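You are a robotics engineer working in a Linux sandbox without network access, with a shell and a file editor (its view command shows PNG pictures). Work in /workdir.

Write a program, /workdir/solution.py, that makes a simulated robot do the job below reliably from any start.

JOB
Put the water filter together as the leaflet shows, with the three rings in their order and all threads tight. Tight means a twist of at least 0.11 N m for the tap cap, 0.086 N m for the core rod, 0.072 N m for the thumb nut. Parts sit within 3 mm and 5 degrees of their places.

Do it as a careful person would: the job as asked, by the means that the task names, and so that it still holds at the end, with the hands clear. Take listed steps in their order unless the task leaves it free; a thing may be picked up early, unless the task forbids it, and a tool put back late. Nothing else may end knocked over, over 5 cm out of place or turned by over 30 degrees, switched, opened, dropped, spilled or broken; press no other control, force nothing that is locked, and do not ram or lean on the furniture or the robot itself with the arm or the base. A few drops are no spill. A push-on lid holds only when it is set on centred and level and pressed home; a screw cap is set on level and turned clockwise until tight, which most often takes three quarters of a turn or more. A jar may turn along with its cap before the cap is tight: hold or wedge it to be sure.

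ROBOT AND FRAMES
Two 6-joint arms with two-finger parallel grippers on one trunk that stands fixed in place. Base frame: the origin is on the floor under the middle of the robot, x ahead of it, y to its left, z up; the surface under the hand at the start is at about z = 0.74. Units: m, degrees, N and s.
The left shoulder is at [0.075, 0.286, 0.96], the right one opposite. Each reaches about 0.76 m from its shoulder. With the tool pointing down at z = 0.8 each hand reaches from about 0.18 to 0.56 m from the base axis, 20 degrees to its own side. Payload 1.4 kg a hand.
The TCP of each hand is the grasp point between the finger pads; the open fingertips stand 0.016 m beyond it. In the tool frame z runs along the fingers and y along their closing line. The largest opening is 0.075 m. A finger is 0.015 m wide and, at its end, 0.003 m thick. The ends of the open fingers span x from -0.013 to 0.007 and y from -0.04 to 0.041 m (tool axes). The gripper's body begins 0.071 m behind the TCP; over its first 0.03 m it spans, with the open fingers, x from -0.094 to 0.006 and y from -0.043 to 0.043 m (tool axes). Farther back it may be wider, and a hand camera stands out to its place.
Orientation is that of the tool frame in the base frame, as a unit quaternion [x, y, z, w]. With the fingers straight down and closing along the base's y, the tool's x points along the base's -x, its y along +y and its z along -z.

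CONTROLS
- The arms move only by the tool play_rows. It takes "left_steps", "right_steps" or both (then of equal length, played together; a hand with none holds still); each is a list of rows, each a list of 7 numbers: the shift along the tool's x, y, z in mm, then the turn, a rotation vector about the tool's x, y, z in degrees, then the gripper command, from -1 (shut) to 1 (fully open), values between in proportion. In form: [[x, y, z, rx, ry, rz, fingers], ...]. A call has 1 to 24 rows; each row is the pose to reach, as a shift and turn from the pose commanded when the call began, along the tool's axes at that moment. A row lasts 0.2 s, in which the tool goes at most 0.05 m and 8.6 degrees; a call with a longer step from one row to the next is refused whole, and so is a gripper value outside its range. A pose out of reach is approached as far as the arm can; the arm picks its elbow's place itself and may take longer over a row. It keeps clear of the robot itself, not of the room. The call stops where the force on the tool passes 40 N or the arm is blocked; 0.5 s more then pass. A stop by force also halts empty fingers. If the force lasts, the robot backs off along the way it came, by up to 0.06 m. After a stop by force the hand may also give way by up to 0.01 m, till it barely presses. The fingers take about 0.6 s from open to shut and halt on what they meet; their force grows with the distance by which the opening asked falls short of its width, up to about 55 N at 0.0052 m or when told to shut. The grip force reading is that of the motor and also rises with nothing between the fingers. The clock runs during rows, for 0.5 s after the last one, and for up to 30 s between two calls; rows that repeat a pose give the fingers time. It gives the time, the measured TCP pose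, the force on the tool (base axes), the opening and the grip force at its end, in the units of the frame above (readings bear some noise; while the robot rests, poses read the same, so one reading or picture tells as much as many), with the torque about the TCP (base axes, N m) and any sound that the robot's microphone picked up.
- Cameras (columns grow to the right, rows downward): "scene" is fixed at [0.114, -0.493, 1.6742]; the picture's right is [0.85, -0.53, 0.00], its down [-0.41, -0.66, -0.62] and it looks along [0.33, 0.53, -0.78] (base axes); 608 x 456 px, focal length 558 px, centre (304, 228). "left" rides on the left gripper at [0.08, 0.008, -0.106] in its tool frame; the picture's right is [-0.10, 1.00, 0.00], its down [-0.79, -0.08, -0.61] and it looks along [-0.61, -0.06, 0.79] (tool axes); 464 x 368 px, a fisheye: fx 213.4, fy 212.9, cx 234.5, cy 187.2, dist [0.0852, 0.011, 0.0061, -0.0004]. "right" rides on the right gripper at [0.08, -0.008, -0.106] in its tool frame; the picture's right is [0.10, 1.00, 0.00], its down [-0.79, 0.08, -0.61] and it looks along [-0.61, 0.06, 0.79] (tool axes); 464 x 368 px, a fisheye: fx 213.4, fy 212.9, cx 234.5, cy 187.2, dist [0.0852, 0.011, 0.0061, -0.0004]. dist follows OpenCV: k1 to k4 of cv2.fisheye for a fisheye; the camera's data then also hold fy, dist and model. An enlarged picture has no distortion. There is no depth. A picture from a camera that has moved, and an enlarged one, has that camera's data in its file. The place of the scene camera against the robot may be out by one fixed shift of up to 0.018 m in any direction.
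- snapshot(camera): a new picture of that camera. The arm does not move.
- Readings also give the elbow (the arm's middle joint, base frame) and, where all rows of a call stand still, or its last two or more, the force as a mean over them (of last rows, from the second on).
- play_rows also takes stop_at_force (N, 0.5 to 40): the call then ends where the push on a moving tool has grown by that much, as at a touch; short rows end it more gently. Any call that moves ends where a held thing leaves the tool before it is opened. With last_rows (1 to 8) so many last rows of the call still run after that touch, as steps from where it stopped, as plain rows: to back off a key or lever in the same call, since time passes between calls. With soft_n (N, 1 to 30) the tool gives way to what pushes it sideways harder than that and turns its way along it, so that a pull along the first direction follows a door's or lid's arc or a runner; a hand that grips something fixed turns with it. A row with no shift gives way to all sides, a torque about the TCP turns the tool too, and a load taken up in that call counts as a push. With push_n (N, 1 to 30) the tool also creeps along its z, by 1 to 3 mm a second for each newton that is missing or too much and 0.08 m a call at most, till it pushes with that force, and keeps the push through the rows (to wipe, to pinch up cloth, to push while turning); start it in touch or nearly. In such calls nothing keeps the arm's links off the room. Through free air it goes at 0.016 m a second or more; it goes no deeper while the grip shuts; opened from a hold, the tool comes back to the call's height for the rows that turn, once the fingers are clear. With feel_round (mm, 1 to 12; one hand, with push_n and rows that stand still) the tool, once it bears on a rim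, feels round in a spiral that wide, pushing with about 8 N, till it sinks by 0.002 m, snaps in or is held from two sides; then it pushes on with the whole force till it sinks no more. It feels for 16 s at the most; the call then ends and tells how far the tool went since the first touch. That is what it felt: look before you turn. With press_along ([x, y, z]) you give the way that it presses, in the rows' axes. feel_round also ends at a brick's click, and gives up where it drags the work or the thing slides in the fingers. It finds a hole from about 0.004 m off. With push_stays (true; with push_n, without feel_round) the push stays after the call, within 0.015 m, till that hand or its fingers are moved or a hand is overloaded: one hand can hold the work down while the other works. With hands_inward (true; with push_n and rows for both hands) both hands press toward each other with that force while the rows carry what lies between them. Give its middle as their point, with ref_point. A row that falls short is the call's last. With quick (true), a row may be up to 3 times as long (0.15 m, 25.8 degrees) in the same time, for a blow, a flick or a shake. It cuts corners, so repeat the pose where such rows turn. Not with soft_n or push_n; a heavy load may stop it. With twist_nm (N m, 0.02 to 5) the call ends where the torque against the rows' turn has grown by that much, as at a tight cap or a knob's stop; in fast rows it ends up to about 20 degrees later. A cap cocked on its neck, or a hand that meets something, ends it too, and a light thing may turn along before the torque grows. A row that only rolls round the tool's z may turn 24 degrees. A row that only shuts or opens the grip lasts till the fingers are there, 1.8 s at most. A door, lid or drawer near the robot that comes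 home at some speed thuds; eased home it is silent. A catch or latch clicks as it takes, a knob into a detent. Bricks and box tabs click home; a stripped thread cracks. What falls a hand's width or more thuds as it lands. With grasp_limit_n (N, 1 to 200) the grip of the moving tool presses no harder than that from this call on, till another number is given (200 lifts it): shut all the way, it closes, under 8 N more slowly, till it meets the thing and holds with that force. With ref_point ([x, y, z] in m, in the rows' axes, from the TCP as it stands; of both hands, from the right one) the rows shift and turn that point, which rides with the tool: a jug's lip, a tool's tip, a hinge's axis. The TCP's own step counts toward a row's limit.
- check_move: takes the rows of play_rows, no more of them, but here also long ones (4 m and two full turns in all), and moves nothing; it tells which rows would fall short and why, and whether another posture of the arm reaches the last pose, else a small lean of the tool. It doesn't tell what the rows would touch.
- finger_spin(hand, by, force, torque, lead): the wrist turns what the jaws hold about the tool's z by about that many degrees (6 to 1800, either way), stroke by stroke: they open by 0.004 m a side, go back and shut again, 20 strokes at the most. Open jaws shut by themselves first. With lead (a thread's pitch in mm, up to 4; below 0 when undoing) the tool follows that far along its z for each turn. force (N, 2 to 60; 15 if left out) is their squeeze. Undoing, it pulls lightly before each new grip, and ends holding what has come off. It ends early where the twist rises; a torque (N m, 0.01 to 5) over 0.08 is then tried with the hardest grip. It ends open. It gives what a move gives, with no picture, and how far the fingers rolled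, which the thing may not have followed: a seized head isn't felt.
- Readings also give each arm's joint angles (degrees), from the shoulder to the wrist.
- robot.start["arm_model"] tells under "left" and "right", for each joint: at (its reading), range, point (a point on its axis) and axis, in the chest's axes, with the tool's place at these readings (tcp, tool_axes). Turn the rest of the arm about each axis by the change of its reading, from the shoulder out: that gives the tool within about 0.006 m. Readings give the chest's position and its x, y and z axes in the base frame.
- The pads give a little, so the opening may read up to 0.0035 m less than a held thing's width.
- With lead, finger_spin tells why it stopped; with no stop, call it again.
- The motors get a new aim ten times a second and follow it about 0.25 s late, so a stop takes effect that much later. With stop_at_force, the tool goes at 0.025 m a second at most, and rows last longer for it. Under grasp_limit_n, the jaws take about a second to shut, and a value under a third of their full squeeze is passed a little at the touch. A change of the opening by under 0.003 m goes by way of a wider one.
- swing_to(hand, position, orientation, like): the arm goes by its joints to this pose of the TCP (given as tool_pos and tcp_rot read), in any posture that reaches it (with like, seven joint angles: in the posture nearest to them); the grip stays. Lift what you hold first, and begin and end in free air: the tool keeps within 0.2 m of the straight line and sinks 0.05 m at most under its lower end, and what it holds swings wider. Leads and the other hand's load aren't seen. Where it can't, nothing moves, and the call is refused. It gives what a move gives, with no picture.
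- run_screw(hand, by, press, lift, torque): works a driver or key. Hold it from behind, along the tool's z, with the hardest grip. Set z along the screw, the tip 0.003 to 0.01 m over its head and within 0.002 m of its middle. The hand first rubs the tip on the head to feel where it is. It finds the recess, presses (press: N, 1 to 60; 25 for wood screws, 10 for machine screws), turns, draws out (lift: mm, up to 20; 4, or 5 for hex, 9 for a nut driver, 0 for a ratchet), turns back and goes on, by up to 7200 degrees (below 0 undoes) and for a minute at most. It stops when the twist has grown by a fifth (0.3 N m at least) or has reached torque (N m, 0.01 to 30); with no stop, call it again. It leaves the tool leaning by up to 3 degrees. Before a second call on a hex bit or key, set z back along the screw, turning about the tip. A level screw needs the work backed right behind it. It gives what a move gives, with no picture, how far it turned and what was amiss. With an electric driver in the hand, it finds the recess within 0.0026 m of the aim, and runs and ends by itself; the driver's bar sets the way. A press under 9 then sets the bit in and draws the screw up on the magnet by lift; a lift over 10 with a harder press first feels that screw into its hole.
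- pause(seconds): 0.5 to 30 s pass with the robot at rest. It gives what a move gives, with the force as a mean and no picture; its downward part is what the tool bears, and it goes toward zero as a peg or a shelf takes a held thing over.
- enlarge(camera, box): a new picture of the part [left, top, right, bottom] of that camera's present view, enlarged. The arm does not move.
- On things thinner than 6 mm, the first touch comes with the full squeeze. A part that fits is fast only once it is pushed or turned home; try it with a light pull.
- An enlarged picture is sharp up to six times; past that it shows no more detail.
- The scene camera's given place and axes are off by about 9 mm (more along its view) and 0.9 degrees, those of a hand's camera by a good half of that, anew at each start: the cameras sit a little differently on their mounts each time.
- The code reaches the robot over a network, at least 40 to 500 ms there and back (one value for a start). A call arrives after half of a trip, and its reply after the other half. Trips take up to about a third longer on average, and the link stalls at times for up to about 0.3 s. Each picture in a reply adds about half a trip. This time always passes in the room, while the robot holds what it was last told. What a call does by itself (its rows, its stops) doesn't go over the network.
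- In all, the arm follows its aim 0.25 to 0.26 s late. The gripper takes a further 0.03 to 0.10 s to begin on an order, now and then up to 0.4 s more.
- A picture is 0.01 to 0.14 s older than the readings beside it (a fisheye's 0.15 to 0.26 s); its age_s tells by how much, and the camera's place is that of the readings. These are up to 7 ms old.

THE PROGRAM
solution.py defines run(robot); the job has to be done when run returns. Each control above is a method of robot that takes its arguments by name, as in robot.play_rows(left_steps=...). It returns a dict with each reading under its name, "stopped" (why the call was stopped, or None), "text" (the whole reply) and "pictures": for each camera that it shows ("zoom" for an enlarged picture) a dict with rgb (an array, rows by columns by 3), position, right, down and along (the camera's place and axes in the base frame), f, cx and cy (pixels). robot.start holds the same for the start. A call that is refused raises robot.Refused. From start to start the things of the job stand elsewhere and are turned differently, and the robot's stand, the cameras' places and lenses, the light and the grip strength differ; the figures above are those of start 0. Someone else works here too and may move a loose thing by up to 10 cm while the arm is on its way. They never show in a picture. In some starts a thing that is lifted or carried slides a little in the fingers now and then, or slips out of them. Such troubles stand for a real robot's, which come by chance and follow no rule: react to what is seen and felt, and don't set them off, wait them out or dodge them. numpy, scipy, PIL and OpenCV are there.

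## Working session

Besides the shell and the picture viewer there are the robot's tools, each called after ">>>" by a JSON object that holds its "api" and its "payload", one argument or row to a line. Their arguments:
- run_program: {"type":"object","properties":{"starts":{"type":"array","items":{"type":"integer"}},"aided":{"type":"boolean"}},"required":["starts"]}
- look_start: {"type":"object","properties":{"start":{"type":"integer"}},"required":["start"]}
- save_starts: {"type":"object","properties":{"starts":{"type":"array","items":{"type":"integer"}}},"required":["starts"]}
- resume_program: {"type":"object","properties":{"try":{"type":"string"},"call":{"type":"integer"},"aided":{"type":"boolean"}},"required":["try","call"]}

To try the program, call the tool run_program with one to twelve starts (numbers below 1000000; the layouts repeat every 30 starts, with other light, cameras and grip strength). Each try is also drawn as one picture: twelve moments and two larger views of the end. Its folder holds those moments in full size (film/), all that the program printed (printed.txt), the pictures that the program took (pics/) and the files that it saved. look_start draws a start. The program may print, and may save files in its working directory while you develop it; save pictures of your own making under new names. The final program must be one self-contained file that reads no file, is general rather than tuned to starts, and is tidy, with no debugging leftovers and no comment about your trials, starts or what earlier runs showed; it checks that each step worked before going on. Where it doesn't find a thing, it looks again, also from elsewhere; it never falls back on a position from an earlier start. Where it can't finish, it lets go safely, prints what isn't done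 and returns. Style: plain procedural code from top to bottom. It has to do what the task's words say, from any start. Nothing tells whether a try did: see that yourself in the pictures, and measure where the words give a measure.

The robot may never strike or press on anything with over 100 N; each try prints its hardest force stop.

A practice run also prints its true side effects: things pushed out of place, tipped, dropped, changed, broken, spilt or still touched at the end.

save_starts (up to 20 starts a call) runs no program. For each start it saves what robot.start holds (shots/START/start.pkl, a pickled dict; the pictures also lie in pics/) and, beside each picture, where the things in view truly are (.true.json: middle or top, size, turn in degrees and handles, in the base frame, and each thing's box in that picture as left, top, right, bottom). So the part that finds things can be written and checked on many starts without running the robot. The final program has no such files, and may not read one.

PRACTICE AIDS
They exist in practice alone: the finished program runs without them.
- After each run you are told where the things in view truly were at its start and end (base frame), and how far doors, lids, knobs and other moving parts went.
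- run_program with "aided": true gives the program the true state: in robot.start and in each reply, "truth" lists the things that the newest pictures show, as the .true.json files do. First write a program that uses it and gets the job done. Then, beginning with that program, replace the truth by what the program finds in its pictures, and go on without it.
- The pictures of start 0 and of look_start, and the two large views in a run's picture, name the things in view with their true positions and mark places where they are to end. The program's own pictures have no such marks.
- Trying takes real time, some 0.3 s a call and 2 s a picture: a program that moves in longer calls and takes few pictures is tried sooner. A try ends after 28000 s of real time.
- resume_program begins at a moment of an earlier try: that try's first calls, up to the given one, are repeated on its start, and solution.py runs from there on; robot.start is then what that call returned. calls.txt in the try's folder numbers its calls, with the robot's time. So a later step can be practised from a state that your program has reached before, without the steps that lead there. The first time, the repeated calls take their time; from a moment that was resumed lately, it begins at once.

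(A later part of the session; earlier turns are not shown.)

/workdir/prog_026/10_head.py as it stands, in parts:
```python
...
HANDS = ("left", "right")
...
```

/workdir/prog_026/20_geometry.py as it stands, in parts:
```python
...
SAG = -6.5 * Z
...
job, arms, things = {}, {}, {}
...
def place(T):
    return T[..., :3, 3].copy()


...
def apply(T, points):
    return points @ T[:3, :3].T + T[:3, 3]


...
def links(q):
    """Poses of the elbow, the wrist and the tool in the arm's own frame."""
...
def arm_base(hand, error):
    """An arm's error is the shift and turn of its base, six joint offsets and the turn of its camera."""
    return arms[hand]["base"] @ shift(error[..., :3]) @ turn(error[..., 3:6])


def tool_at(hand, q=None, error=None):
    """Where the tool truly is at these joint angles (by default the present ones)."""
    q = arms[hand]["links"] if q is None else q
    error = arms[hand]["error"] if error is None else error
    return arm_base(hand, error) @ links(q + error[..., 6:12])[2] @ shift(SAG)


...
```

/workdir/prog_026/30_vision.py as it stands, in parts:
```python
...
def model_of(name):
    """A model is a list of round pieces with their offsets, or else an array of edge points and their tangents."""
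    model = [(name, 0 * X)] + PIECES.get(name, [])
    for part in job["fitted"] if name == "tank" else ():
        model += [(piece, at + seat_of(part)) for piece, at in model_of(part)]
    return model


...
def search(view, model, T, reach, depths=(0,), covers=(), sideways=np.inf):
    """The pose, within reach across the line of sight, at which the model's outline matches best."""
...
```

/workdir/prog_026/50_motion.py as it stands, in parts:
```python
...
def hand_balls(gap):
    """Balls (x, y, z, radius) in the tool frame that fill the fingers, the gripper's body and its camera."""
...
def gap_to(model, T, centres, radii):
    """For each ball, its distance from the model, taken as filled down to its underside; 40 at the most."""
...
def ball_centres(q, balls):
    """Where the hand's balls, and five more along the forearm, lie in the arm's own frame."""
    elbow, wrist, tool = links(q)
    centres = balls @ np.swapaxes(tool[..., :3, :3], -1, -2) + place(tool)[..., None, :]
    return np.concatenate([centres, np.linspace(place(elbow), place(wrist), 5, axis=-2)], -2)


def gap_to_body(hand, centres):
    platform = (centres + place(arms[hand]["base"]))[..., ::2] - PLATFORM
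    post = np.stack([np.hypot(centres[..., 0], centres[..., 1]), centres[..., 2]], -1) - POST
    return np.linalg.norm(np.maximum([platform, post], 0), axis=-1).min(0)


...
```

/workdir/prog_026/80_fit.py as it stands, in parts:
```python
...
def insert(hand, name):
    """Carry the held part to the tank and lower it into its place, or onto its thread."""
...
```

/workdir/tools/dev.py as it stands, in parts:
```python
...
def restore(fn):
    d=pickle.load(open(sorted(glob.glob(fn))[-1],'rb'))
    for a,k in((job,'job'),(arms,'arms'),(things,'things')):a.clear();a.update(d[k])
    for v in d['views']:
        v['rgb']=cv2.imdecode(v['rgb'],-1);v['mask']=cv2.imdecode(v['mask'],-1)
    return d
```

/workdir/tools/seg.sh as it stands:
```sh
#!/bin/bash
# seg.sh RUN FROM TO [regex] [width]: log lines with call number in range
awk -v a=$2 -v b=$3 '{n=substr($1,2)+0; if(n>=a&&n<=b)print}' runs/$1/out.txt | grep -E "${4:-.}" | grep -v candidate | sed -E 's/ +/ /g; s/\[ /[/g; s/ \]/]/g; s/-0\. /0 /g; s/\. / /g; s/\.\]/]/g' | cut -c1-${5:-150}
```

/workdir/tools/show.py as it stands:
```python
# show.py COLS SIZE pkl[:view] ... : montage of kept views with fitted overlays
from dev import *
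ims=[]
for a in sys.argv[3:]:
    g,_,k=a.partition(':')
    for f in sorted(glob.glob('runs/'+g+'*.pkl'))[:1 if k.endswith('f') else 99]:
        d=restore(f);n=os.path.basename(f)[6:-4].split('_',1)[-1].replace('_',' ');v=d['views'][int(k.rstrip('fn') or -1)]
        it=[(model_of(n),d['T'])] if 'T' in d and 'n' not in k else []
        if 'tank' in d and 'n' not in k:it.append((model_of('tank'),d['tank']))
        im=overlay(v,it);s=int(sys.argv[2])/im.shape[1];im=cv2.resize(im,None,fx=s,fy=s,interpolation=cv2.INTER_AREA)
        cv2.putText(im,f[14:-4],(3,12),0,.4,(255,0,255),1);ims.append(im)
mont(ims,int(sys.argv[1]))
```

View /workdir/tmp/m.png

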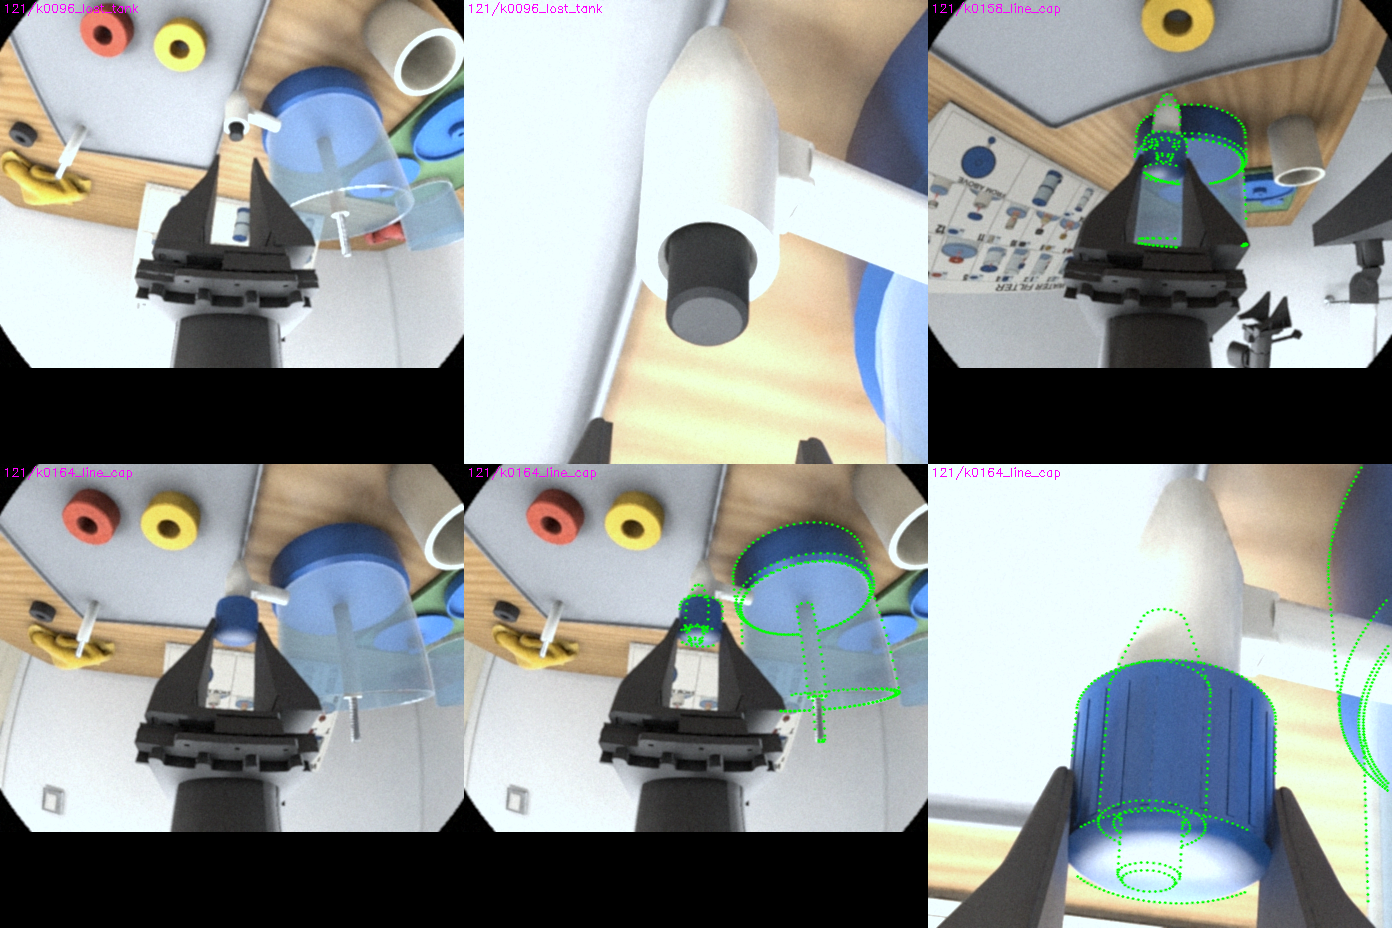

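```bash
cd /workdir && cat > tools/t_stage.py <<'EOF'
# when does a later stage of tank_in differ from the first, and was it right?
import glob,re,sys
import numpy as np
for f in sorted(sum([glob.glob('runs/'+g+'/out.txt') for g in sys.argv[1:]],[])):
    L=open(f).read().split('\n');i=0;part='plunger'
    while i<len(L):
        m=re.search(r'DONE (\w+)',L[i])
        if m:part='after '+m[1]
        if 'see tank' in L[i]:
            k=L[i].split(']')[0];grp=[]
            while 'see tank' in L[i] and L[i].split(']')[0]==k:
                v=[float(x) for x in re.findall(r'-?\d+\.?\d*',L[i].split('see tank')[1])];grp.append(v);i+=1
            g=np.array(grp)
            if len(g)>1:
                best=(0.28,None)
                for j,v in enumerate(g):
                    if v[-1]>best[0]+0.02:best=(v[-1],j)
                dif=np.abs(g[:,5]-g[0,5]).max()>2.5 or np.abs(g[:,:2]-g[0,:2]).max()>3
                if dif or best[1] is None:
                    t=next((re.search(r'tank \[.*?\] (-?\d+)/',l) for l in L[i:i+12] if re.search(r'tank \[.*?\] (-?\d+)/',l)),None)
                    print(f[5:-8],k,part,'won',best[1],'true',int(t[1])-90 if t else None,' | '.join('%.0f,%.0f h%.0f s%.2f'%(v[0],v[1],v[5],v[6]) for v in g))
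        else:i+=1
EOF
python tools/t_stage.py '023_*' '024_*' '025_*' '030_*' > tmp/stage.txt; wc -l tmp/stage.txt; grep -v "won 0" tmp/stage.txt; echo; grep "won 0" tmp/stage.txt | head -40
```

```text
79 tmp/stage.txt
023_start61 [552 650 after plate won 1 true -100 0,-2 h-108 s0.42 | 1,-1 h-110 s0.53
023_start68 [199 229 after plunger won 1 true -113 4,-1 h-110 s0.51 | 3,-1 h-114 s0.60
023_start69 [506 605 after sleeve won 1 true -107 1,0 h-121 s0.47 | 1,1 h-131 s0.53
023_start70 [506 684 after sleeve won 1 true -107 -3,-1 h-81 s0.49 | -2,-1 h-77 s0.53
023_start79 [111 174 after plunger won None true -101 1,1 h-101 s0.20 | 1,2 h-101 s0.24 | 1,2 h-101 s0.24
023_start79 [135 204 after plunger won None true -101 -0,2 h-102 s0.24 | -0,3 h-102 s0.23 | -0,2 h-102 s0.24
023_start79 [177 253 after plunger won None true -101 3,5 h-102 s0.10 | 3,5 h-102 s0.10 | 0,5 h-101 s0.19
023_start79 [203 286 after plunger won None true -101 -2,4 h-102 s0.28 | -2,4 h-102 s0.18 | -2,4 h-102 s0.16
023_start79 [228 315 after plunger won None true None -0,4 h-102 s0.12 | -0,4 h-102 s0.12 | -0,4 h-102 s0.12
023_start79 [263 355 after plunger won None true -101 2,3 h-101 s0.24 | 2,3 h-101 s0.24 | 2,3 h-101 s0.24
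023_start79 [386 533 after plunger won 1 true -102 2,1 h-102 s0.33 | 0,0 h-93 s0.43 | 0,0 h-102 s0.45
025_start120 [231 295 after plunger won 1 true -112 6,-2 h-108 s0.52 | 6,-2 h-112 s0.55
025_start123 [189 232 after plunger won 1 true -111 6,-2 h-106 s0.48 | 6,-2 h-112 s0.58
025_start125 [199 310 after plunger won 1 true -115 7,1 h-106 s0.49 | 7,1 h-110 s0.58
025_start125 [202 313 after plunger won 1 true -115 7,1 h-112 s0.49 | 7,1 h-115 s0.57
025_start138 [204 272 after plunger won 1 true -113 6,-1 h-104 s0.46 | 6,-1 h-108 s0.55
025_start138 [207 274 after plunger won 1 true -113 8,-1 h-110 s0.45 | 8,-1 h-114 s0.53
030_start121 [96 123 plunger won None true -100 0,0 h-98 s0.26 | 0,0 h-98 s0.26 | 0,0 h-98 s0.26
030_start152 [90 120 plunger won 2 true -100 -0,2 h-97 s0.15 | -1,1 h-81 s0.14 | -1,1 h-100 s0.45

023_start61 [119 152 after plunger won 0 true -100 -3,-3 h-100 s0.51 | -3,-3 h-85 s0.51 | -3,-3 h-100 s0.51
023_start61 [441 528 after red won 0 true -100 -1,-1 h-103 s0.50 | -1,-1 h-115 s0.51 | -1,-1 h-103 s0.50
023_start61 [704 839 after nut won 0 true -100 1,0 h-113 s0.50 | 1,0 h-105 s0.50 | 1,0 h-113 s0.50
023_start62 [114 141 plunger won 0 true -100 -1,0 h-100 s0.43 | -2,0 h-89 s0.09 | -2,0 h-98 s0.20
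023_start62 [141 174 after plunger won 0 true -100 -0,0 h-100 s0.46 | -0,0 h-83 s0.46 | -0,0 h-100 s0.46
023_start62 [146 180 after plunger won 0 true -100 -6,-0 h-97 s0.38 | -6,0 h-109 s0.35 | -6,-0 h-97 s0.38
023_start62 [208 263 after plunger won 0 true -104 7,-4 h-104 s0.51 | 7,-4 h-112 s0.47 | 7,-4 h-104 s0.51
023_start62 [266 320 after deck won 0 true -107 -1,-0 h-106 s0.46 | -1,-0 h-119 s0.46 | -1,-0 h-106 s0.46
023_start62 [333 396 after gasket won 0 true -107 -4,-0 h-107 s0.48 | -4,-0 h-93 s0.48 | -4,-0 h-107 s0.48
023_start62 [343 407 after gasket won 0 true -107 1,1 h-107 s0.47 | 1,1 h-115 s0.47 | 1,1 h-107 s0.47
023_start62 [356 430 after gasket won 0 true -107 4,1 h-106 s0.50 | 4,1 h-119 s0.50 | 4,1 h-106 s0.50
023_start62 [363 441 after gasket won 0 true -107 -4,-2 h-106 s0.49 | -4,-1 h-98 s0.49 | -4,-2 h-106 s0.49
023_start62 [370 453 after gasket won 0 true -108 -1,1 h-106 s0.50 | -1,1 h-94 s0.50 | -1,1 h-106 s0.50
023_start62 [379 465 after gasket won 0 true -108 4,-2 h-106 s0.52 | 4,-2 h-98 s0.52 | 4,-2 h-106 s0.52
023_start62 [386 476 after gasket won 0 true -108 -0,-0 h-106 s0.49 | -0,-0 h-102 s0.49 | -0,-0 h-106 s0.48
023_start62 [418 527 after gasket won 0 true -109 -2,1 h-105 s0.49 | -2,1 h-113 s0.49 | -2,1 h-105 s0.49
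023_start62 [433 548 after gasket won 0 true -110 -6,2 h-106 s0.49 | -6,2 h-114 s0.50 | -6,2 h-106 s0.50
023_start62 [491 601 after rod won 0 true -116 -0,-1 h-116 s0.50 | -0,-1 h-102 s0.50 | -0,-1 h-116 s0.50
023_start62 [542 660 after yellow won 0 true -116 -2,-2 h-110 s0.49 | -2,-2 h-116 s0.49 | -2,-2 h-119 s0.49
023_start62 [698 865 after plate won 0 true -116 -2,-1 h-119 s0.44 | -2,-1 h-115 s0.44 | -3,-1 h-119 s0.44
023_start62 [762 928 after nut won 0 true -116 1,-1 h-132 s0.51 | 1,-1 h-144 s0.52 | 1,-1 h-132 s0.51
023_start62 [783 950 after upper won 0 true -116 1,-1 h-135 s0.48 | 1,-1 h-148 s0.50 | 1,-1 h-133 s0.48
023_start62 [787 953 after upper won 0 true -116 -0,-0 h-137 s0.45 | -0,-0 h-152 s0.46 | -0,-0 h-137 s0.45
023_start63 [495 689 after red won 0 true -111 -2,0 h-110 s0.50 | -2,0 h-114 s0.50 | -2,0 h-110 s0.50
023_start65 [435 624 after yellow won 0 true -101 -3,1 h-108 s0.49 | -3,1 h-111 s0.49 | -3,1 h-107 s0.49
023_start69 [691 843 after upper won 0 true -108 -1,1 h-108 s0.51 | -0,1 h-96 s0.51 | -0,1 h-108 s0.51
023_start69 [695 846 after upper won 0 true -108 0,-0 h-108 s0.48 | 0,-0 h-101 s0.48 | 0,0 h-105 s0.48
023_start70 [175 257 after plunger won 0 true -107 3,1 h-106 s0.45 | 3,1 h-87 s0.44 | 3,1 h-102 s0.41
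023_start70 [684 940 after nut won 0 true -108 1,-0 h-49 s0.50 | 1,-0 h-53 s0.50 | 1,-0 h-49 s0.50
023_start70 [718 980 after upper won 0 true -108 -0,-2 h-51 s0.50 | -0,-2 h-64 s0.50 | -0,-2 h-51 s0.50
023_start72 [760 882 after upper won 0 true -107 -1,-0 h-107 s0.50 | -1,-0 h-95 s0.50 | -1,-0 h-107 s0.50
023_start75 [432 487 after rod won 0 true -101 1,1 h-100 s0.52 | 1,2 h-113 s0.53 | 1,1 h-100 s0.52
023_start75 [511 568 after yellow won 0 true -101 0,3 h-97 s0.46 | 0,3 h-108 s0.46 | 0,3 h-97 s0.46
023_start76 [137 223 after plunger won 0 true -100 -2,-2 h-101 s0.49 | -2,-2 h-85 s0.48 | -2,-2 h-101 s0.49
023_start76 [769 1238 after upper won 0 true -103 1,-2 h-42 s0.50 | 1,-2 h-34 s0.50 | 1,-2 h-43 s0.50
023_start76 [791 1268 after upper won 0 true -103 3,-2 h-42 s0.51 | 3,-2 h-38 s0.52 | 3,-2 h-42 s0.51
023_start79 [295 392 after plunger won 0 true -101 2,-0 h-103 s0.40 | 2,-0 h-103 s0.40 | -2,4 h-102 s0.18
023_start79 [301 402 after plunger won 0 true -103 -4,1 h-103 s0.49 | -4,1 h-108 s0.50 | -4,1 h-103 s0.49
023_start79 [342 471 after plunger won 0 true -102 -1,-0 h-102 s0.47 | -1,-0 h-96 s0.48 | -1,-0 h-102 s0.47
023_start79 [349 482 after plunger won 0 true -102 0,-0 h-102 s0.49 | 0,-0 h-95 s0.49 | 0,-0 h-102 s0.49
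```

```bash
cd /workdir && bash tools/seg.sh 030_start194 425 445 . 170; echo; bash tools/seg.sh 030_start216 534 550 . 170; echo; bash tools/seg.sh 030_start251 533 548 . 170; cat tools/dev.py | head -40
```

```text
[425 603] see tank [-1.1 1.2 -0.3] [-0.3 0.3] -108.85 0.7
[426 606] stroke 2172.92 True 0.3 [3.1 -0.6] [-0.7 -0.6 0.2] 21 ax 0.02 T [-0.1 -0.5 151] rel 147 tilt 0 tank [410 -20] -19/0
[427 606] still moving [-1.1 1.4 -0.3]
[429 606] see tank [0.1 0 -0.4] [-0.3 0.3] -108.77 0.7
[430 608] stroke 2179.01 True 0.37 [3.1 -0.5] [-0.4 -0.4 -0.1] 21 ax 0.02 T [-0.1 -0.5 151] rel 145 tilt 0 tank [410 -20] -19/0
[431 608] still moving [-0.9 1.2 0]
[433 608] see tank [-0.4 0.5 -0.1] [-0.2 0.3] -108.43 0.7
[435 613] DONE rod T [-0.1 -0.5 151] rel 144 tilt 0 tank [410 -20] -19/0
[435 613] grip red ring 2.63 right 55 pitch, yaw, side, ahead -15 110 1 0.45
[436 616] ## play_rows ['right hand out of reach, approached as far as the arm can: row 5 (row 5: joint 4 at its end (1 is at the shoulder); short by 0.012 m and 1.0 degr
[436 616] TROUBLE the right hand was stopped on its way
[436 616] grip red ring 2.34 left 55 pitch, yaw, side, ahead -15 -120 1 0.27
[436 616] grip red ring 3.4 left 55 pitch, yaw, side, ahead -5 -120 1 1.45
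[436 616] park red ring left [320 510 740]
[441 628] still moving [-1.3 -1.2 0.1]
[442 628] sight red ring [-0.9 1.2 0.7] [0.4 -0] 0.67 0.99
[443 630] creep [-1.6 -1.8 16.9] [0.3 -1.2 1.4]
[444 631] creep [0.3 -1.2 21.5] [-0.1 -0.1 1.5]
[445 633] shut red ring 42.6 20.2 T [26 -110 0] rel 239 tilt 0 tank [410 -20] -19/0

[534 729] see tank [-0.2 -0.1 1.4] [-0.1 0.1] -101.75 0.61
[534 729] sits sleeve [-1 0.9 -1.1] [0.2 -0.1] 0.74 0.97 T [-0.7 1.1 148] rel 176 tilt 0 tank [368 -33] -12/0
[534 729] DONE sleeve T [-0.7 1.1 148] rel 176 tilt 0 tank [368 -33] -12/0
[534 729] grip plate 3.08 left 67 pitch, yaw, side, ahead 21 50 1 2.0
[537 736] still moving [0.9 0.1 -0.3]
[538 736] sight plate [-0.5 -0.4 0.8] [0.1 0.3] 0.86 0.98
[539 738] creep [3.4 0.4 25.5] [-1.1 -0.1 0.5]
[542 741] creep [-1.1 -0.1 12.7] [-2.8 0.4 6.9] [-3.5 0.1 6.2] [-2.9 0.5 6.4]
[543 743] TROUBLE the fingers do not get down beside the plate
[543 743] grip plate 3.04 left 67 pitch, yaw, side, ahead 21 -50 1 2.0
[545 747] sight plate [-0.6 0.5 0.7] [-0.2 0.1] 0.85 0.98
[547 750] creep [3.3 0.6 25.9] [-3 -1 -1.7] [1 -0.3 -0.3]
[550 753] creep [1 -0.3 11.9] [3.7 0.5 1.9] [3.6 0.6 1] [3.9 0.9 0.3]

[534 708] still moving [1.2 -0.8 -0.5]
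[535 708] sight plate [0.2 3.5 -2.2] [0.1 0.2] 0.91 0.97
[538 713] creep [9.7 -6.5 36.9] [16.1 -15 22] [16.2 -15.2 18.5] [15.9 -14.9 17.9]
[541 717] creep [15.9 -14.9 30] [20.2 -18 25.2] [21.3 -18.3 24.6] [21.3 -18.3 24.5]
[542 718] TROUBLE the fingers do not get down beside the plate
[542 718] grip plate 2.54 left 67 pitch, yaw, side, ahead 46 -70 1 1.49
[544 720] still moving [1.3 -0.6 -0.2]
[545 720] sight plate [-1 1.9 0] [-0.1 0.2] 0.92 0.97
[547 723] creep [8 -4.4 27.2] [-2.7 2.4 -1.5] [-0.4 0.7 -0.2]
# offline helpers: loads prog/*.py into one namespace
import os
os.environ['OMP_NUM_THREADS']=os.environ['OPENBLAS_NUM_THREADS']='1'
import glob,pickle,json,sys,time
from PIL import Image
for f in sorted(glob.glob('/workdir/prog/[0-8]*.py')):exec(compile(open(f).read(),f,'exec'))
np.set_printoptions(precision=2,suppress=True,linewidth=200)
def log(*a):print(*a)
def show(*a,**k):pass
NM={'tap plunger':'plunger','tap cap':'cap','thumb nut':'nut','core rod':'rod','mineral ring':'red ring','sand ring':'yellow ring','carbon ring':'black ring','gasket':'gasket','end plate':'plate','ceramic sleeve':'sleeve','filter deck':'deck','filter lid':'lid','upper tank':'upper tank','lower tank':'tank'}
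def true_pose(t):
    p=np.array(t['centre'])*1000;p[2]=t['foot_top_z'][0]*1000
    if t['name']=='lower tank':return shift(p)@about(Z,t['yaw']-90)@shift(-23*X)
    return shift(p)
def mont(ims,cols,fn='/workdir/tmp/m.png'):
    h=max(i.shape[0] for i in ims);w=max(i.shape[1] for i in ims);M=np.zeros((h*((len(ims)+cols-1)//cols),w*cols,3),np.uint8)
    for k,i in enumerate(ims):M[k//cols*h:k//cols*h+i.shape[0],k%cols*w:k%cols*w+i.shape[1]]=i
    Image.fromarray(M).save(fn)
def overlay(view,items,sc=1):
    im=cv2.resize(view['rgb'],None,fx=sc,fy=sc,interpolation=cv2.INTER_CUBIC)
    for m,T in items:
        for u in model_edges(view,m,T,spacing=6/sc)[1]:cv2.circle(im,tuple(np.rint(((u+.5)*sc-.5)*16).astype(int)),12,(0,255,0),-1,cv2.LINE_AA,4)
    return im
def load_old(run):
    L=pickle.load(open(run+'/log.pkl','rb'));fs=[f for f in sorted(glob.glob(run+'/pics/*.png')) if '/000_' not in f]
    T={};out=[];k=0
    for l in L:
        for x in l[2].get('truth',[]):
            if x['name'] in NM:T.setdefault(NM[x['name']],true_pose(x))
        if 'left_tool_pos' in l[2]:last=l[2]
        if l[3]:
            pic=dict(list(l[3].values())[0]);pic['rgb']=np.array(Image.open(fs[k]).convert('RGB'));v=as_view(pic);v.update(tag=l[5],cam=l[1]['camera'],file=fs[k],read=last);out.append(v);k+=1
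    return out,T
def restore(fn):
    d=pickle.load(open(sorted(glob.glob(fn))[-1],'rb'))
    for a,k in((job,'job'),(arms,'arms'),(things,'things')):a.clear();a.update(d[k])
    for v in d['views']:
        v['rgb']=cv2.imdecode(v['rgb'],-1);v['mask']=cv2.imdecode(v['mask'],-1)
    return d
```

```bash
cd /workdir && cat prog/50_motion.py prog/60_survey.py
```

```text
# ---------------------------------------------------------------- keeping clear

def hand_balls(gap):
    """Balls (x, y, z, radius) in the tool frame that fill the fingers, the gripper's body and its camera."""
    balls = []
    for z in (14, 8, 1, -8, -18, -30, -43, -58):
        r, back = np.interp(-z, [-16, 17, 60], [1.5, 4, 13]), np.interp(-z, [-16, 62], [-8, -94])
        for x in np.linspace(7 - r, back + r, int((7 - back) / (2 * r + 3)) + 1):
            balls += [(x, side * (gap / 2 + r), z, r) for side in (-1, 1)]
    balls += [(x, y, -86, 18) for x in (-10, -44, -78) for y in (-28, 0, 28)]
    balls += [(-44, 0, -120, 36), (-44, 0, -175, 68), (20, 0, -114, 9), (40, 0, -114, 9), (60, 0, -114, 9)]
    return np.array(balls + [(88, 0, -116, 20)])


def part_balls(name, T):
    """Small balls over the outside of a part."""
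    model = model_of(name)
    points = corners(model, 16)
    walls = [points * [1, 1, 0] + z * Z for z in np.arange(15, points[:, 2].max(), 15)]
    outer = np.hypot(points[:, 0], points[:, 1]) > radius(name) - 0.1
    points = np.unique(np.vstack([points] + [wall[outer] for wall in walls]).round(), axis=0)
    return np.c_[apply(T, points), np.ones(len(points))]


def gap_to(model, T, centres, radii):
    """For each ball, its distance from the model, taken as filled down to its underside; 40 at the most."""
    out = np.full(centres.shape[:-1], 40.0)
    radii = np.broadcast_to(radii, out.shape)
    middle, size = extent(model)
    near = np.linalg.norm(centres - apply(T, middle), axis=-1) - radii < size + 40
    points = apply(inverse(T), centres[near])
    for name, at in model:
        s, p = np.array(SECTION[name], float), points - at
        r, z = np.hypot(p[:, :1], p[:, 1:2]), p[:, 2:]
        side = np.abs(r - (s[1:, 0] + s[:-1, 0]) / 2) - np.abs(np.diff(s[:, 0])) / 2
        above = np.maximum(z - np.maximum(s[1:, 1], s[:-1, 1]), -z)
        out[near] = np.minimum(out[near], np.hypot(np.maximum(side, 0), np.maximum(above, 0)).min(1) - radii[near])
    return out


def ball_centres(q, balls):
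    """Where the hand's balls, and five more along the forearm, lie in the arm's own frame."""
    elbow, wrist, tool = links(q)
    centres = balls @ np.swapaxes(tool[..., :3, :3], -1, -2) + place(tool)[..., None, :]
    return np.concatenate([centres, np.linspace(place(elbow), place(wrist), 5, axis=-2)], -2)


def gap_to_body(hand, centres):
    platform = (centres + place(arms[hand]["base"]))[..., ::2] - PLATFORM
    post = np.stack([np.hypot(centres[..., 0], centres[..., 1]), centres[..., 2]], -1) - POST
    return np.linalg.norm(np.maximum([platform, post], 0), axis=-1).min(0)


def clearance(hand, q, gap, obstacles, other_tool, load=None):
    """For each set of joint angles, how far the hand, the forearm and the load stay from everything.

    The robot guards its body by its own readings, so the hand has to be clear of it by those as well."""
    balls = hand_balls(gap) if load is None else np.vstack([hand_balls(gap), part_balls(*load)])
    error, radii = arms[hand]["error"], np.r_[balls[:, 3], [40] * 5]
    centres = ball_centres(q + error[6:12], balls[:, :3] + SAG)
    least = np.minimum(gap_to_body(hand, centres) - 2, gap_to_body(hand, ball_centres(q, balls[:, :3])) - 10) - radii
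    centres = apply(arm_base(hand, error), centres)
    least = np.minimum(least, np.where(radii > 5, centres[..., 2] - radii - TABLE - 8, 40))
    least = np.minimum(least, np.linalg.norm(centres - apply(other_tool, -100 * Z), axis=-1) - radii - 130)
    for model, T in obstacles:
        least = np.minimum(least, gap_to(model, T, centres, radii))
    return least.min(-1)


# ---------------------------------------------------------------- moving

def other_hand(hand):
    return HANDS[hand == "left"]


def note_joints(hand, T):
    arm = arms[hand]
    arm["q"] = solve_arm(inverse(arm["base"]) @ T)
    arm["links"] = np.clip(arm.get("links", arm["q"]), arm["q"] - PLAY, arm["q"] + PLAY)


def read_pose(reply, hand):
    return pose(Rotation.from_quat(reply[hand + "_tcp_rot"]).as_matrix(), 1000 * np.array(reply[hand + "_tool_pos"]))


def note_reply(reply):
    job["reply"] = {k: v for k, v in reply.items() if k != "pictures"}
    for hand in HANDS:
        note_joints(hand, read_pose(reply, hand))
        arms[hand]["gap"] = 1000 * reply[hand + "_finger_gap"]


def play(hand, aims, gaps=None, **options):
    """Send joint aims and finger openings as rows; False if the robot stopped short."""
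    arm = arms[hand]
    gaps = np.broadcast_to(arm["opening"] if gaps is None else gaps, len(aims))
    for first in range(0, len(aims), 24):
        chunk, openings = np.array(aims[first:first + 24]), gaps[first:first + 24]
        steps = inverse(links(arm["aim"])[2]) @ links(chunk)[2]
        rows = np.c_[place(steps), turn_of(steps), np.clip(2 * openings / WIDE_OPEN - 1, -1, 1)]
        reply = job["robot"].play_rows(**{hand + "_steps": rows.tolist()}, **options)
        note_reply(reply)
        arm["aim"], arm["opening"] = chunk[-1], openings[-1]
        for aim in chunk:
            arm["trail"] = np.clip(arm["trail"], aim - LAG, aim + LAG)
        if reply["stopped"] or "out of reach" in reply["text"] or "short" in reply["text"]:
            arm.update(aim=arm["q"], trail=arm["q"], adrift=True)
            return False
    return True


def follow(hand, aims, gaps=None):
    ran, load = play(hand, aims, gaps, quick=True), arms[hand]["load"]
    if load and not holds(hand, load[0]):
        raise RuntimeError("the fingers have lost the " + load[0])
    if not ran:
        raise RuntimeError("the " + hand + " hand was stopped on its way")


def holds(hand, name):
    return max(PART[name]["width"] - 4.5, 0.3) < arms[hand]["gap"] < PART[name]["width"] + 0.5


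def paced(way, mm, degrees, ease=0):
    """Joint angles along the way, so far apart at the most, the first and last few of them closer."""
    fine = np.vstack([np.linspace(a, b, 30) for a, b in zip(way, way[1:])])
    T = links(fine)[2]
    steps = inverse(T[:-1]) @ T[1:]
    size = np.maximum(np.linalg.norm(place(steps), axis=1) / mm, np.linalg.norm(turn_of(steps), axis=1) / degrees)
    gone = np.r_[0, np.cumsum(np.maximum(size, np.abs(np.diff(fine, axis=0)).max(1) / 1.5 / degrees) + 1e-9)]
    speed = np.convolve(np.ones(int(gone[-1]) + 1), np.ones(ease + 1))
    return np.array([np.interp(np.cumsum(speed) / speed.sum() * gone[-1], gone, joint) for joint in fine.T]).T


def raised(hand, q, level):
    """Joint angles with the tool lifted to that level, and drawn in or leant as far as the reach demands."""
    T = tool_at(hand, q)
    inward = unit((place(arms[hand]["base"]) - place(T)) * [1, 1, 0])
    options = joints_for(hand, shift(max(level - T[2, 3], 0) * Z + np.outer(np.arange(0, 300, 15), inward)) @ T)
    return np.clip(options[np.argmax(options[:, 2] > np.clip(q[2], 33, 40) - 1)], LOWEST + 1, HIGHEST - 1)


def detours(hand, q, scene):
    """Joint angles above and beside these, to which the arm has a free way; those with the most room first."""
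    moves = np.array([[swing, -lift, bend, (lift - bend) / 2, 0, 0]
                      for lift in (15, 30, 45) for swing in (0, -14, 14, -28, 28) for bend in (0, 20)])
    ways = np.clip(q + np.linspace(0, moves, 16), LOWEST, HIGHEST)
    clear = clearance(hand, ways, *scene)
    return ways[-1, np.argsort(-4 * clear[1:].min(0) - clear[-1], kind="stable")]


def ways_between(hand, start, goal, scene):
    """Ways as lists of joint angles: the straight one, then ever higher ones, then detours."""
    yield [start, goal]
    up, down = [start], [goal]
    for level in TABLE + np.arange(100, 440, 55):
        up, down = up + [raised(hand, start, level)], [raised(hand, goal, level)] + down
        yield from (up + [goal], [start] + down, up + down)
    outs = [up] + [[start, q, raised(hand, q, level)] for q in detours(hand, start, scene)[:3]]
    ins = [down] + [[raised(hand, q, level), q, goal] for q in detours(hand, goal, scene)[:3]]
    yield from (first + last for first in outs for last in ins)


def find_way(hand, goal, gap):
    """Joint angles to go through, so that the hand and its load pass over everything."""
    start, scene = arms[hand]["q"], (gap, others(), tool_at(other_hand(hand)), arms[hand]["load"])
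    ends, best = clearance(hand, np.array([start, goal]), *scene), (-np.inf,)
    for way in ways_between(hand, start, goal, scene):
        q = paced(way, 12, 5)
        tips = place(tool_at(hand, np.vstack([start, q])))
        near_ends = [end - 2 + 0.15 * np.linalg.norm(tips[1:] - tips[k], axis=1) for end, k in zip(ends, (0, -1))]
        clear = clearance(hand, q, *scene)
        spare = (clear - np.minimum(np.minimum(*near_ends), 28)).min()
        if spare >= 0:
            return way[1:]
        if clear.min() > min(*ends, 7) - 4 and spare > best[0]:
            best = spare, way
    log("   tight way", best[0], ends)  #DEV
    if len(best) == 1:
        raise RuntimeError("the hand has no clear way")
    return best[1][1:]


def travel(hand, T, gap=None):
    """Go to a tool pose through free air."""
    arm = arms[hand]
    gap = arm["opening"] if gap is None else gap
    if gap < arm["opening"] - 3:
        follow(hand, [arm["aim"]], gap)
    goal = np.clip(joints_for(hand, T), LOWEST, HIGHEST)
    way = [arm["aim"]] + find_way(hand, goal, max(gap, arm["gap"]))
    aims = paced(way, *((45, 10) if arm["load"] else (65, 15)), ease=2)
    follow(hand, [*aims, goal], gap)
    arm["droop"] = 0
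    renew_aim(hand)


def renew_aim(hand):
    """After a stop the robot's aim is not known exactly; give it anew."""
    arm = arms[hand]
    if arm.pop("adrift", False):
        aim = arm["base"] @ links(arm["aim"])[2]
        note_reply(job["robot"].swing_to(hand=hand, position=(place(aim) / 1000).tolist(),
                                         orientation=Rotation.from_matrix(aim[:3, :3]).as_quat().tolist(),
                                         like=job["reply"][hand + "_joint angles"]))


def between(start, end, mm=5.0, degrees=4.0):
    """Poses in even steps from start to end, with the fingertips on a straight line."""
    start, end = start @ shift(TIP), end @ shift(TIP)
    move, spin = place(end) - place(start), turn_of(inverse(start) @ end)
    count = int(max(np.linalg.norm(move) / mm, np.linalg.norm(spin) / degrees)) + 1
    share = np.arange(1, count + 1)[:, None] / count
    return shift(share * move) @ start @ turn(share * spin) @ shift(-TIP)


def aims_for(hand, poses, press=0.0):
    """Aims that lead the soft joints through these poses, pressing down with so many newtons."""
    arm = arms[hand]
    path = joints_for(hand, np.array(poses))
    lead = [(arm["aim"] - arm["trail"]) / LAG]
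    for step in np.diff([arm["links"], *path], axis=0):
        lead.append(np.clip(0.7 * lead[-1] + step / 0.1, -1, 1))
    heights = (tool_at(hand, path[:, None] + np.eye(7, 6)) @ shift(TIP))[..., 2, 3]
    push = np.reshape(press, (-1, 1)) * (heights[:, 6:] - heights[:, :6]) / STIFFNESS
    return np.clip(path + arm["droop"] + (LAG + PLAY) * np.array(lead[1:]) + push, LOWEST - 1, HIGHEST + 1)


def slide(hand, poses, press=0.0):
    follow(hand, aims_for(hand, poses, press))


def creep(hand, goal, tolerance, tries=4):
    """Bring the tool to a pose near by, in free air, until the readings show it there."""
    arm = arms[hand]
    for left in range(tries, -1, -1):
        arm["droop"] = np.clip(0.4 * arm["droop"] + 0.6 * (arm["trail"] - arm["q"]), -0.7, 0.7)
        miss = apply(tool_at(hand), TIP) - apply(goal, TIP)
        trace = [*trace, miss] if left < tries else [miss]  #DEV
        if left == 0 or np.linalg.norm(miss * [1, 1, 0.5]) < tolerance:
            log("     creep", *trace)  #DEV
            return
        if np.linalg.norm(miss[:2]) > 40:
            raise RuntimeError("the hand is far from where it should be")
        slide(hand, between(tool_at(hand), goal, 10))


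# ---------------------------------------------------------------- looking

def look(hand, points=None, box=None):
    """A picture from this hand at rest: the whole, or enlarged around these points or to this box."""
    arm = arms[hand]
    size = np.array(arm["lens"]["mask"].shape[::-1])
    if points is not None:
        uv = np.clip(project(dict(arm["lens"], pose=camera_at(hand)), points), 0, size)
        half = np.clip(np.ptp(uv, axis=0).max() / 2, 35, 130)
        middle = np.clip((uv.min(0) + uv.max(0)) / 2, half, size - half)
        box = np.r_[middle - half, middle + half]
    for _ in range(3):
        if box is None:
            view = as_view(job["robot"].snapshot(camera=hand)["pictures"][hand])
        else:
            view = as_view(job["robot"].enlarge(camera=hand, box=[int(edge) for edge in box])["pictures"]["zoom"])
        before = tool_at(hand, arm["q"])
        note_joints(hand, view["pose"] @ inverse(arm["given mount"]))
        if np.linalg.norm(place(tool_at(hand, arm["q"])) - place(before)) < 0.8:
            break
        log("     still moving", place(tool_at(hand, arm["q"])) - place(before))  #DEV
    view.update(hand=hand, q=arm["links"], pose=camera_at(hand), rgb=cv2.transform(view["rgb"], arm["balance"]))
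    view["mask"] = hand_mask(view, arm["gap"])
    return view


def around(name, T, margin):
    """Points that enclose a part with some room to spare."""
    points = corners(model_of(name))
    return apply(T, points + margin * unit(points - points.mean(0)))


def find_fingers(hand):
    """Find where the camera truly sits on the hand, from a picture of the open fingers."""
    arm = arms[hand]
    points, tangents = [], []
    for side in (-1, 1):
        line = (FINGER + arm["gap"] / 2 * Y) * [1, side, 1]
        for a, b, count in zip(line[1:], line[2:], (20, 2, 8, 30)):
            points.append(np.linspace(a, b, count + 2)[1:-1])
            tangents.append(np.tile(unit(b - a), (count, 1)))
    model = np.array([np.vstack(points), np.vstack(tangents)])
    view = look(hand, apply(tool_at(hand), model[0] * [1, 1.3, 1]))
    view.update(pose=arm["given mount"], mask=0 * view["mask"])
    T = search(view, model, np.eye(4), 16, np.arange(-28, 29, 4))
    T, score, _ = fit([view], model, T, (10, 0.01, 0.01), (3, 2, 1.5))
    log("  fingers", hand, place(T), round(score, 2))  #DEV
    if score > 0.5:
        arm["mount"] = inverse(T) @ arm["given mount"]
    return score > 0.5


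def balance_colours(hand):
    """Take the colour cast out of this hand's pictures, so that its own fingers look neutral, and lighten dark ones."""
    view = look(hand)
    own = cv2.erode(view["mask"], np.ones((15, 15)))[:260] > 0
    colour = view["rgb"][:260][own].mean(0)
    gain = np.clip(100 / view["rgb"].mean(), 1, 1.5)
    arms[hand]["balance"] = np.diag(gain * colour.mean() / colour) @ arms[hand]["balance"]


def stance(hand, x, y, z, yaw, pitch):
    """A tool pose for the right hand, or its mirror image for the left; pitch leans the fingers outward."""
    side = 1 if hand == "right" else -1
    return shift([x, side * y, TABLE + z]) @ about(Z, side * yaw) @ about(Y, 180 - pitch)


def home(hand):
    return stance(hand, *VIEWPOINTS[-1])


def rest(hand):
    """Take this hand out of the other one's way."""
    if np.linalg.norm(place(tool_at(hand)) - place(home(hand))) > 40:
        travel(hand, home(hand))


def set_up(robot):
    job.clear()
    job.update(robot=robot, fitted=[], turned=0, misses=[])
    forget_sightings()
    chest = pose(np.array(robot.start["chest axes"]).T, 1000 * np.array(robot.start["chest position"]))
    for hand, side in zip(HANDS, (1, -1)):
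        lens = as_view(robot.start["pictures"][hand])
        mount = inverse(read_pose(robot.start, hand)) @ lens["pose"]
        arms[hand] = {"base": chest @ shift([60, 300 * side, 0]), "error": np.zeros(15), "lens": lens,
                      "given mount": mount, "mount": mount, "balance": np.eye(3), "opening": WIDE_OPEN,
                      "load": None, "droop": 0, "rounds": 0}
    note_reply(robot.start)
    for arm in arms.values():
        arm.update(aim=arm["q"], trail=arm["q"])


def look_round(hand):
    """Pictures of the table from all this hand's viewpoints, each time round from a little elsewhere."""
    arm, views = arms[hand], []
    aside = np.sin(arm["rounds"] * np.array([4, 2, 0, 1, 0])) * [20, 50, 0, -30, 0]
    arm["rounds"] += 1
    for viewpoint in VIEWPOINTS + aside:
        T = stance(hand, *viewpoint)
        if clearance(hand, joints_for(hand, T), WIDE_OPEN, others(), tool_at(other_hand(hand)), arm["load"]) > 10:
            travel(hand, T, None if arm["load"] else WIDE_OPEN)
            views += [look(hand), look(hand, box=(132, 20, 332, 220))]
    return views


def survey():
    """Look over the table with both hands."""
    views = []
    first, second = sorted(HANDS, key=lambda hand: abs(tool_at(hand)[1, 3]))
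    rest(second)
    for hand in (first, second):
        for viewpoint in VIEWPOINTS:
            travel(hand, stance(hand, *viewpoint), WIDE_OPEN)
            if find_fingers(hand):
                break
        else:
            raise RuntimeError("a hand camera does not show its fingers")
        balance_colours(hand)
        views += look_round(hand)
    keep("survey", views)  #DEV
    map_table(views)
    map_ground(views)
    for name in PART:
        things.setdefault(name, {"pose": np.eye(4), "state": "lost"})
```

```bash
cd /workdir && bash tools/seg.sh 030_start251 528 535 . 170; grep -E "^\[436 " runs/030_start194/out.txt | cut -c1-600; cat > tmp/a.py <<'EOF'
import sys;sys.path.insert(0,'tools')
from dev import *
for f in ['runs/030_start251/k0535*','runs/030_start251/k0542*']:
    d=restore(f)
    for h in HANDS:print(h,arms[h]['q'],arms[h]['aim'],place(tool_at(h)),arms[h]['error'][6:12])
    print({k:place(v['pose']).round() for k,v in things.items()})
d=restore('runs/030_start194/k0436*')
for h in HANDS:print(h,arms[h]['q'],arms[h]['aim'],place(tool_at(h)),arms[h]['error'][6:12])
EOF
python tmp/a.py; sed -n '536,545p' runs/030_start251/calls.txt | cut -c1-200; cat prog/90_dev.py
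```

```text
[530 699] see tank [0.3 0.7 2.2] [0.3 -0.2] -106.88 0.49
[530 699] see tank [0.3 0.7 2.2] [0.3 -0.2] -114.73 0.48
[530 699] see tank [0.3 0.7 2.2] [0.3 -0.2] -103.47 0.47
[530 699] sits sleeve [-1.2 0.1 -1.8] [0.1 -0.2] 0.83 0.87 T [1.2 -1.2 148] rel 291 tilt 0 tank [367 27] -19/0
[530 699] DONE sleeve T [1.2 -1.2 148] rel 291 tilt 0 tank [367 27] -19/0
[530 699] grip plate 3.15 left 67 pitch, yaw, side, ahead 46 -70 1 1.49
[534 708] still moving [1.2 -0.8 -0.5]
[535 708] sight plate [0.2 3.5 -2.2] [0.1 0.2] 0.91 0.97
[436 616]   ## play_rows ['right hand out of reach, approached as far as the arm can: row 5 (row 5: joint 4 at its end (1 is at the shoulder); short by 0.012 m and 1.0 degrees)']
[436 616] TROUBLE the right hand was stopped on its way
[436 616]   grip red ring 2.34 left 55 pitch, yaw, side, ahead -15 -120 1 0.27
[436 616]   grip red ring 3.4 left 55 pitch, yaw, side, ahead -5 -120 1 1.45
[436 616]   park red ring left [320. 510. 740.]
left [-41.96  10.79 155.19 -26.19 -20.19  20.89] [-42.36  12.72 155.75 -26.53 -20.35  20.17] [272.52  62.18 801.64] [ 0.09  0.26 -0.11 -4.23  0.81 -0.08]
right [-23.84  -3.36 101.95  83.26   2.65 -58.21] [-23.56  -3.9  102.21  83.9    3.25 -58.12] [ 273.14 -423.86 1009.17] [ 0.03  0.99 -0.4  -4.67  0.91  4.7 ]
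{'plate': array([267.,  55., 740.]), 'lid': array([479., 221., 744.]), 'nut': array([ 514., -139.,  743.]), 'upper tank': array([478., 378., 744.]), 'tank': array([386.,  28., 740.])}
left [-41.3   12.69 155.51 -33.86 -20.96  22.07] [-41.56  11.94 155.18 -32.94 -20.04  21.43] [286.05  51.27 809.68] [ 0.07  0.3  -0.06 -4.32  0.83 -0.11]
right [-23.91  -3.38 101.99  83.32   2.73 -58.29] [-23.56  -3.9  102.21  83.9    3.25 -58.12] [ 272.68 -424.23 1009.06] [ 0.05  0.98 -0.39 -4.68  0.91  4.7 ]
{'plate': array([267.,  55., 739.]), 'lid': array([479., 221., 744.]), 'nut': array([ 514., -139.,  743.]), 'upper tank': array([478., 379., 744.]), 'tank': array([386.,  28., 740.])}
left [ 25.09  -3.11 100.52  78.14  -5.88  49.87] [ 24.48  -3.13 100.07  78.64  -5.98  49.42] [ 269.55  422.62 1008.09] [-0.41  0.39  0.82  1.09  2.21  4.47]
right [ 37.74  15.57  37.3   87.47  17.96 -58.21] [ 37.74  15.57  37.3   87.47  17.96 -58.21] [ 348.02  -53.82 1200.29] [ 0.42  1.62 -0.4   1.77 -1.09  3.41]
536 709.8 s play_rows
537 711.3 s play_rows
538 712.6 s play_rows
539 714.0 s play_rows
540 715.5 s play_rows
541 717.0 s play_rows
542 718.2 s play_rows
543 720.2 s play_rows
544 720.3 s enlarge
545 720.6 s enlarge


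import pickle, sys, time, traceback, base64, zlib
np.set_printoptions(precision=1, suppress=True, linewidth=200)
NM={'tap plunger':'plunger','tap cap':'cap','thumb nut':'nut','core rod':'rod','mineral ring':'red ring','sand ring':'yellow ring','carbon ring':'black ring','gasket':'gasket','end plate':'plate','ceramic sleeve':'sleeve','filter deck':'deck','filter lid':'lid','upper tank':'upper tank','lower tank':'tank'}
DEV={'n':0,'truth':{},'f':None,'t':0,'k':0}
def true_pose(t):
    p=np.array(t['centre'])*1000;p[2]=t['foot_top_z'][0]*1000
    if t['name']=='lower tank':return shift(p)@about(Z,t['yaw']-90)@shift(-23*X)
    return shift(p)
def truly(n):
    t=DEV['truth'].get(n)
    if not t:return ''
    k=DEV['truth']['tank']
    return f"T {place(inverse(true_pose(k))@true_pose(t))-seat_of(n)*[1,1,0]} rel {(t['yaw']-k['yaw'])%360:.0f} tilt {t['tilt']} tank {place(true_pose(k))[:2].round().astype(int)} {k['yaw']:.0f}/{k['tilt']}"
def log(*a):
    print(f"[{DEV['n']} {DEV['t']:.0f}]",*[round(float(x),2) if isinstance(x,(float,np.floating)) else x for x in a],file=DEV['f'],flush=True)
def state():
    return dict(job={k:v for k,v in job.items() if k!='robot'},arms={h:dict(a,lens=dict(a['lens'],rgb=None)) for h,a in arms.items()},things=things,truth=DEV['truth'],n=DEV['n'])
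def keep(tag,views=(),**more):
    pickle.dump(dict(state(),views=[dict({k:x for k,x in v.items() if k not in('soft',)},rgb=cv2.imencode('.png',v['rgb'])[1],mask=cv2.imencode('.png',v['mask'])[1]) for v in views],**more),open(f"k{DEV['n']:04d}_{tag.replace(' ','_')}.pkl",'wb'))
class Spy:
    def __init__(s,r):s.r=r;s.start=r.start;s.Refused=r.Refused;s.see(r.start)
    def see(s,r):
        for t in r.get('truth',[]):
            if t['name'] in NM:DEV['truth'][NM[t['name']]]=t
        DEV['t']=r.get('time',DEV['t'])
    def __getattr__(s,name):
        def f(**kw):
            r=getattr(s.r,name)(**kw);DEV['n']+=1;s.see(r)
            ex=[l for l in r['text'].split('\n') if not l.startswith(('left_','right_','time','chest','taken','left joints','right joints')) and 'times; it' not in l]
            if (ex or r['stopped']) and name!='check_move':log('  ##',name,ex)
            return r
        return f
def run(robot):
    DEV['f']=open('out.txt','w');t0=time.time();robot=Spy(robot)
    try:
        if STATE:
            st=min(pickle.loads(zlib.decompress(base64.b64decode(STATE))),key=lambda d:sum(np.linalg.norm(np.subtract(d['job']['reply'][h+'_tool_pos'],robot.start[h+'_tool_pos'])) for h in HANDS));job.update(st['job'],robot=robot);arms.update(st['arms']);things.update(st['things']);DEV['n']=st['n'];DEV['truth']={**st['truth'],**DEV['truth']}
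        experiment(robot)
    except Exception:
        log(traceback.format_exc());keep('crash')
    log('real',time.time()-t0,'cpu',time.process_time())
```

```bash
cd /workdir && cat > tmp/a.py <<'EOF'
import sys;sys.path.insert(0,'tools')
from dev import *
for f in ['runs/030_start251/k0535*','runs/030_start251/k0542*','runs/030_start251/k0545*']:
    d=restore(f);h='left';a=arms[h]
    print(a['q'],a['aim'],d['job']['reply']['left_wrist_force'],d['job']['reply']['left_ft_torque'])
    for q in (a['q'],a['aim']):
        b=hand_balls(67);r=np.r_[b[:,3],[40]*5];c=ball_centres(q+a['error'][6:12],b[:,:3]+SAG)
        g=gap_to_body(h,c)-r;k=g.argmin();w=apply(arm_base(h,a['error']),c)
        print(' body',g[k].round(1),k,len(b),w[k],r[k],'wrist',apply(arm_base(h,a['error']),place(links(q+a['error'][6:12])[1])))
        for n,t in things.items():
            g=gap_to(model_of(n),t['pose'],w,r)
            if g.min()<30:print('  ',n,g.min().round(1),g.argmin(),w[g.argmin()])
EOF
python tmp/a.py; ls runs/030_start251/ runs/030_start251/film | head -30 | tr '\n' ' '; ls runs/030_start251/film;  python tools/show.py 2 464 '030_start251/k0535' '030_start251/k0545'
```

```text
[-41.96  10.79 155.19 -26.19 -20.19  20.89] [-42.36  12.72 155.75 -26.53 -20.35  20.17] [-6.0, 4.9, 10.2] [-0.51, -1.02, 0.38]
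 body 39.6 58 81 [214.06  82.03 843.41] 12.58139534883721 wrist [198.99 178.25 994.15]
   tank 1.6 57 [313.94  65.19 878.88]
 body 31.7 80 81 [213.69 200.9  807.47] 20.0 wrist [197.3  177.98 987.41]
   plate 26.4 0 [232.28  47.05 776.62]
   tank 3.6 65 [310.47  69.74 885.88]
[-41.3   12.69 155.51 -33.86 -20.96  22.07] [-41.56  11.94 155.18 -32.94 -20.04  21.43] [-0.3, -0.7, -2.9] [-0.08, -0.06, -0.03]
 body 51.7 58 81 [225.98  75.37 845.64] 12.58139534883721 wrist [200.05 180.37 988.61]
   tank -6.7 49 [322.4   56.38 872.66]
 body 52.8 58 81 [227.12  73.83 848.5 ] 12.58139534883721 wrist [200.18 179.14 991.47]
   tank -6.7 49 [323.78  56.19 875.55]
[-41.76  13.2  155.04 -27.27 -20.7   20.9 ] [-42.33  13.28 155.73 -27.04 -20.34  20.24] [0.1, 0.9, 1.3] [-0.01, -0.07, 0.01]
 body 38.5 58 81 [212.87  83.27 836.26] 12.58139534883721 wrist [200.66 177.82 988.04]
   plate 29.1 0 [239.19  44.71 779.31]
   tank -1.0 65 [315.48  68.57 889.65]
 body 31.9 80 81 [213.74 201.15 806.55] 20.0 wrist [197.38 178.25 986.5 ]
   plate 26.4 1 [298.39  71.35 775.7 ]
   tank 3.7 65 [310.51  69.99 884.96]
runs/030_start251/: calls.txt film film.png k0039_mapped.pkl k0039_survey.pkl k0042_sight_black_ring.pkl k0053_sight_black_ring.pkl k0058_sight_tank.pkl k0070_carried.pkl k0074_sight_plunger.pkl k0082_line_plunger.pkl k0085_line_plunger.pkl k0094_done_plunger.pkl k0097_sight_cap.pkl k0104_line_cap.pkl k0108_line_cap.pkl k0113_line_cap.pkl k0118_line_cap.pkl k0198_sight_deck.pkl k0207_line_deck.pkl k0211_line_deck.pkl k0219_done_deck.pkl k0222_sight_gasket.pkl k0223_trouble.pkl k0226_sight_gasket.pkl k0233_line_gasket.pkl k0237_line_gasket.pkl k0248_done_gasket.pkl k0251_sight_rod.pkl 00_0s.png
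01_32s.png
02_95s.png
03_123s.png
04_181s.png
05_252s.png
06_349s.png
07_492s.png
08_679s.png
09_795s.png
10_930s.png
11_1060s.png
```

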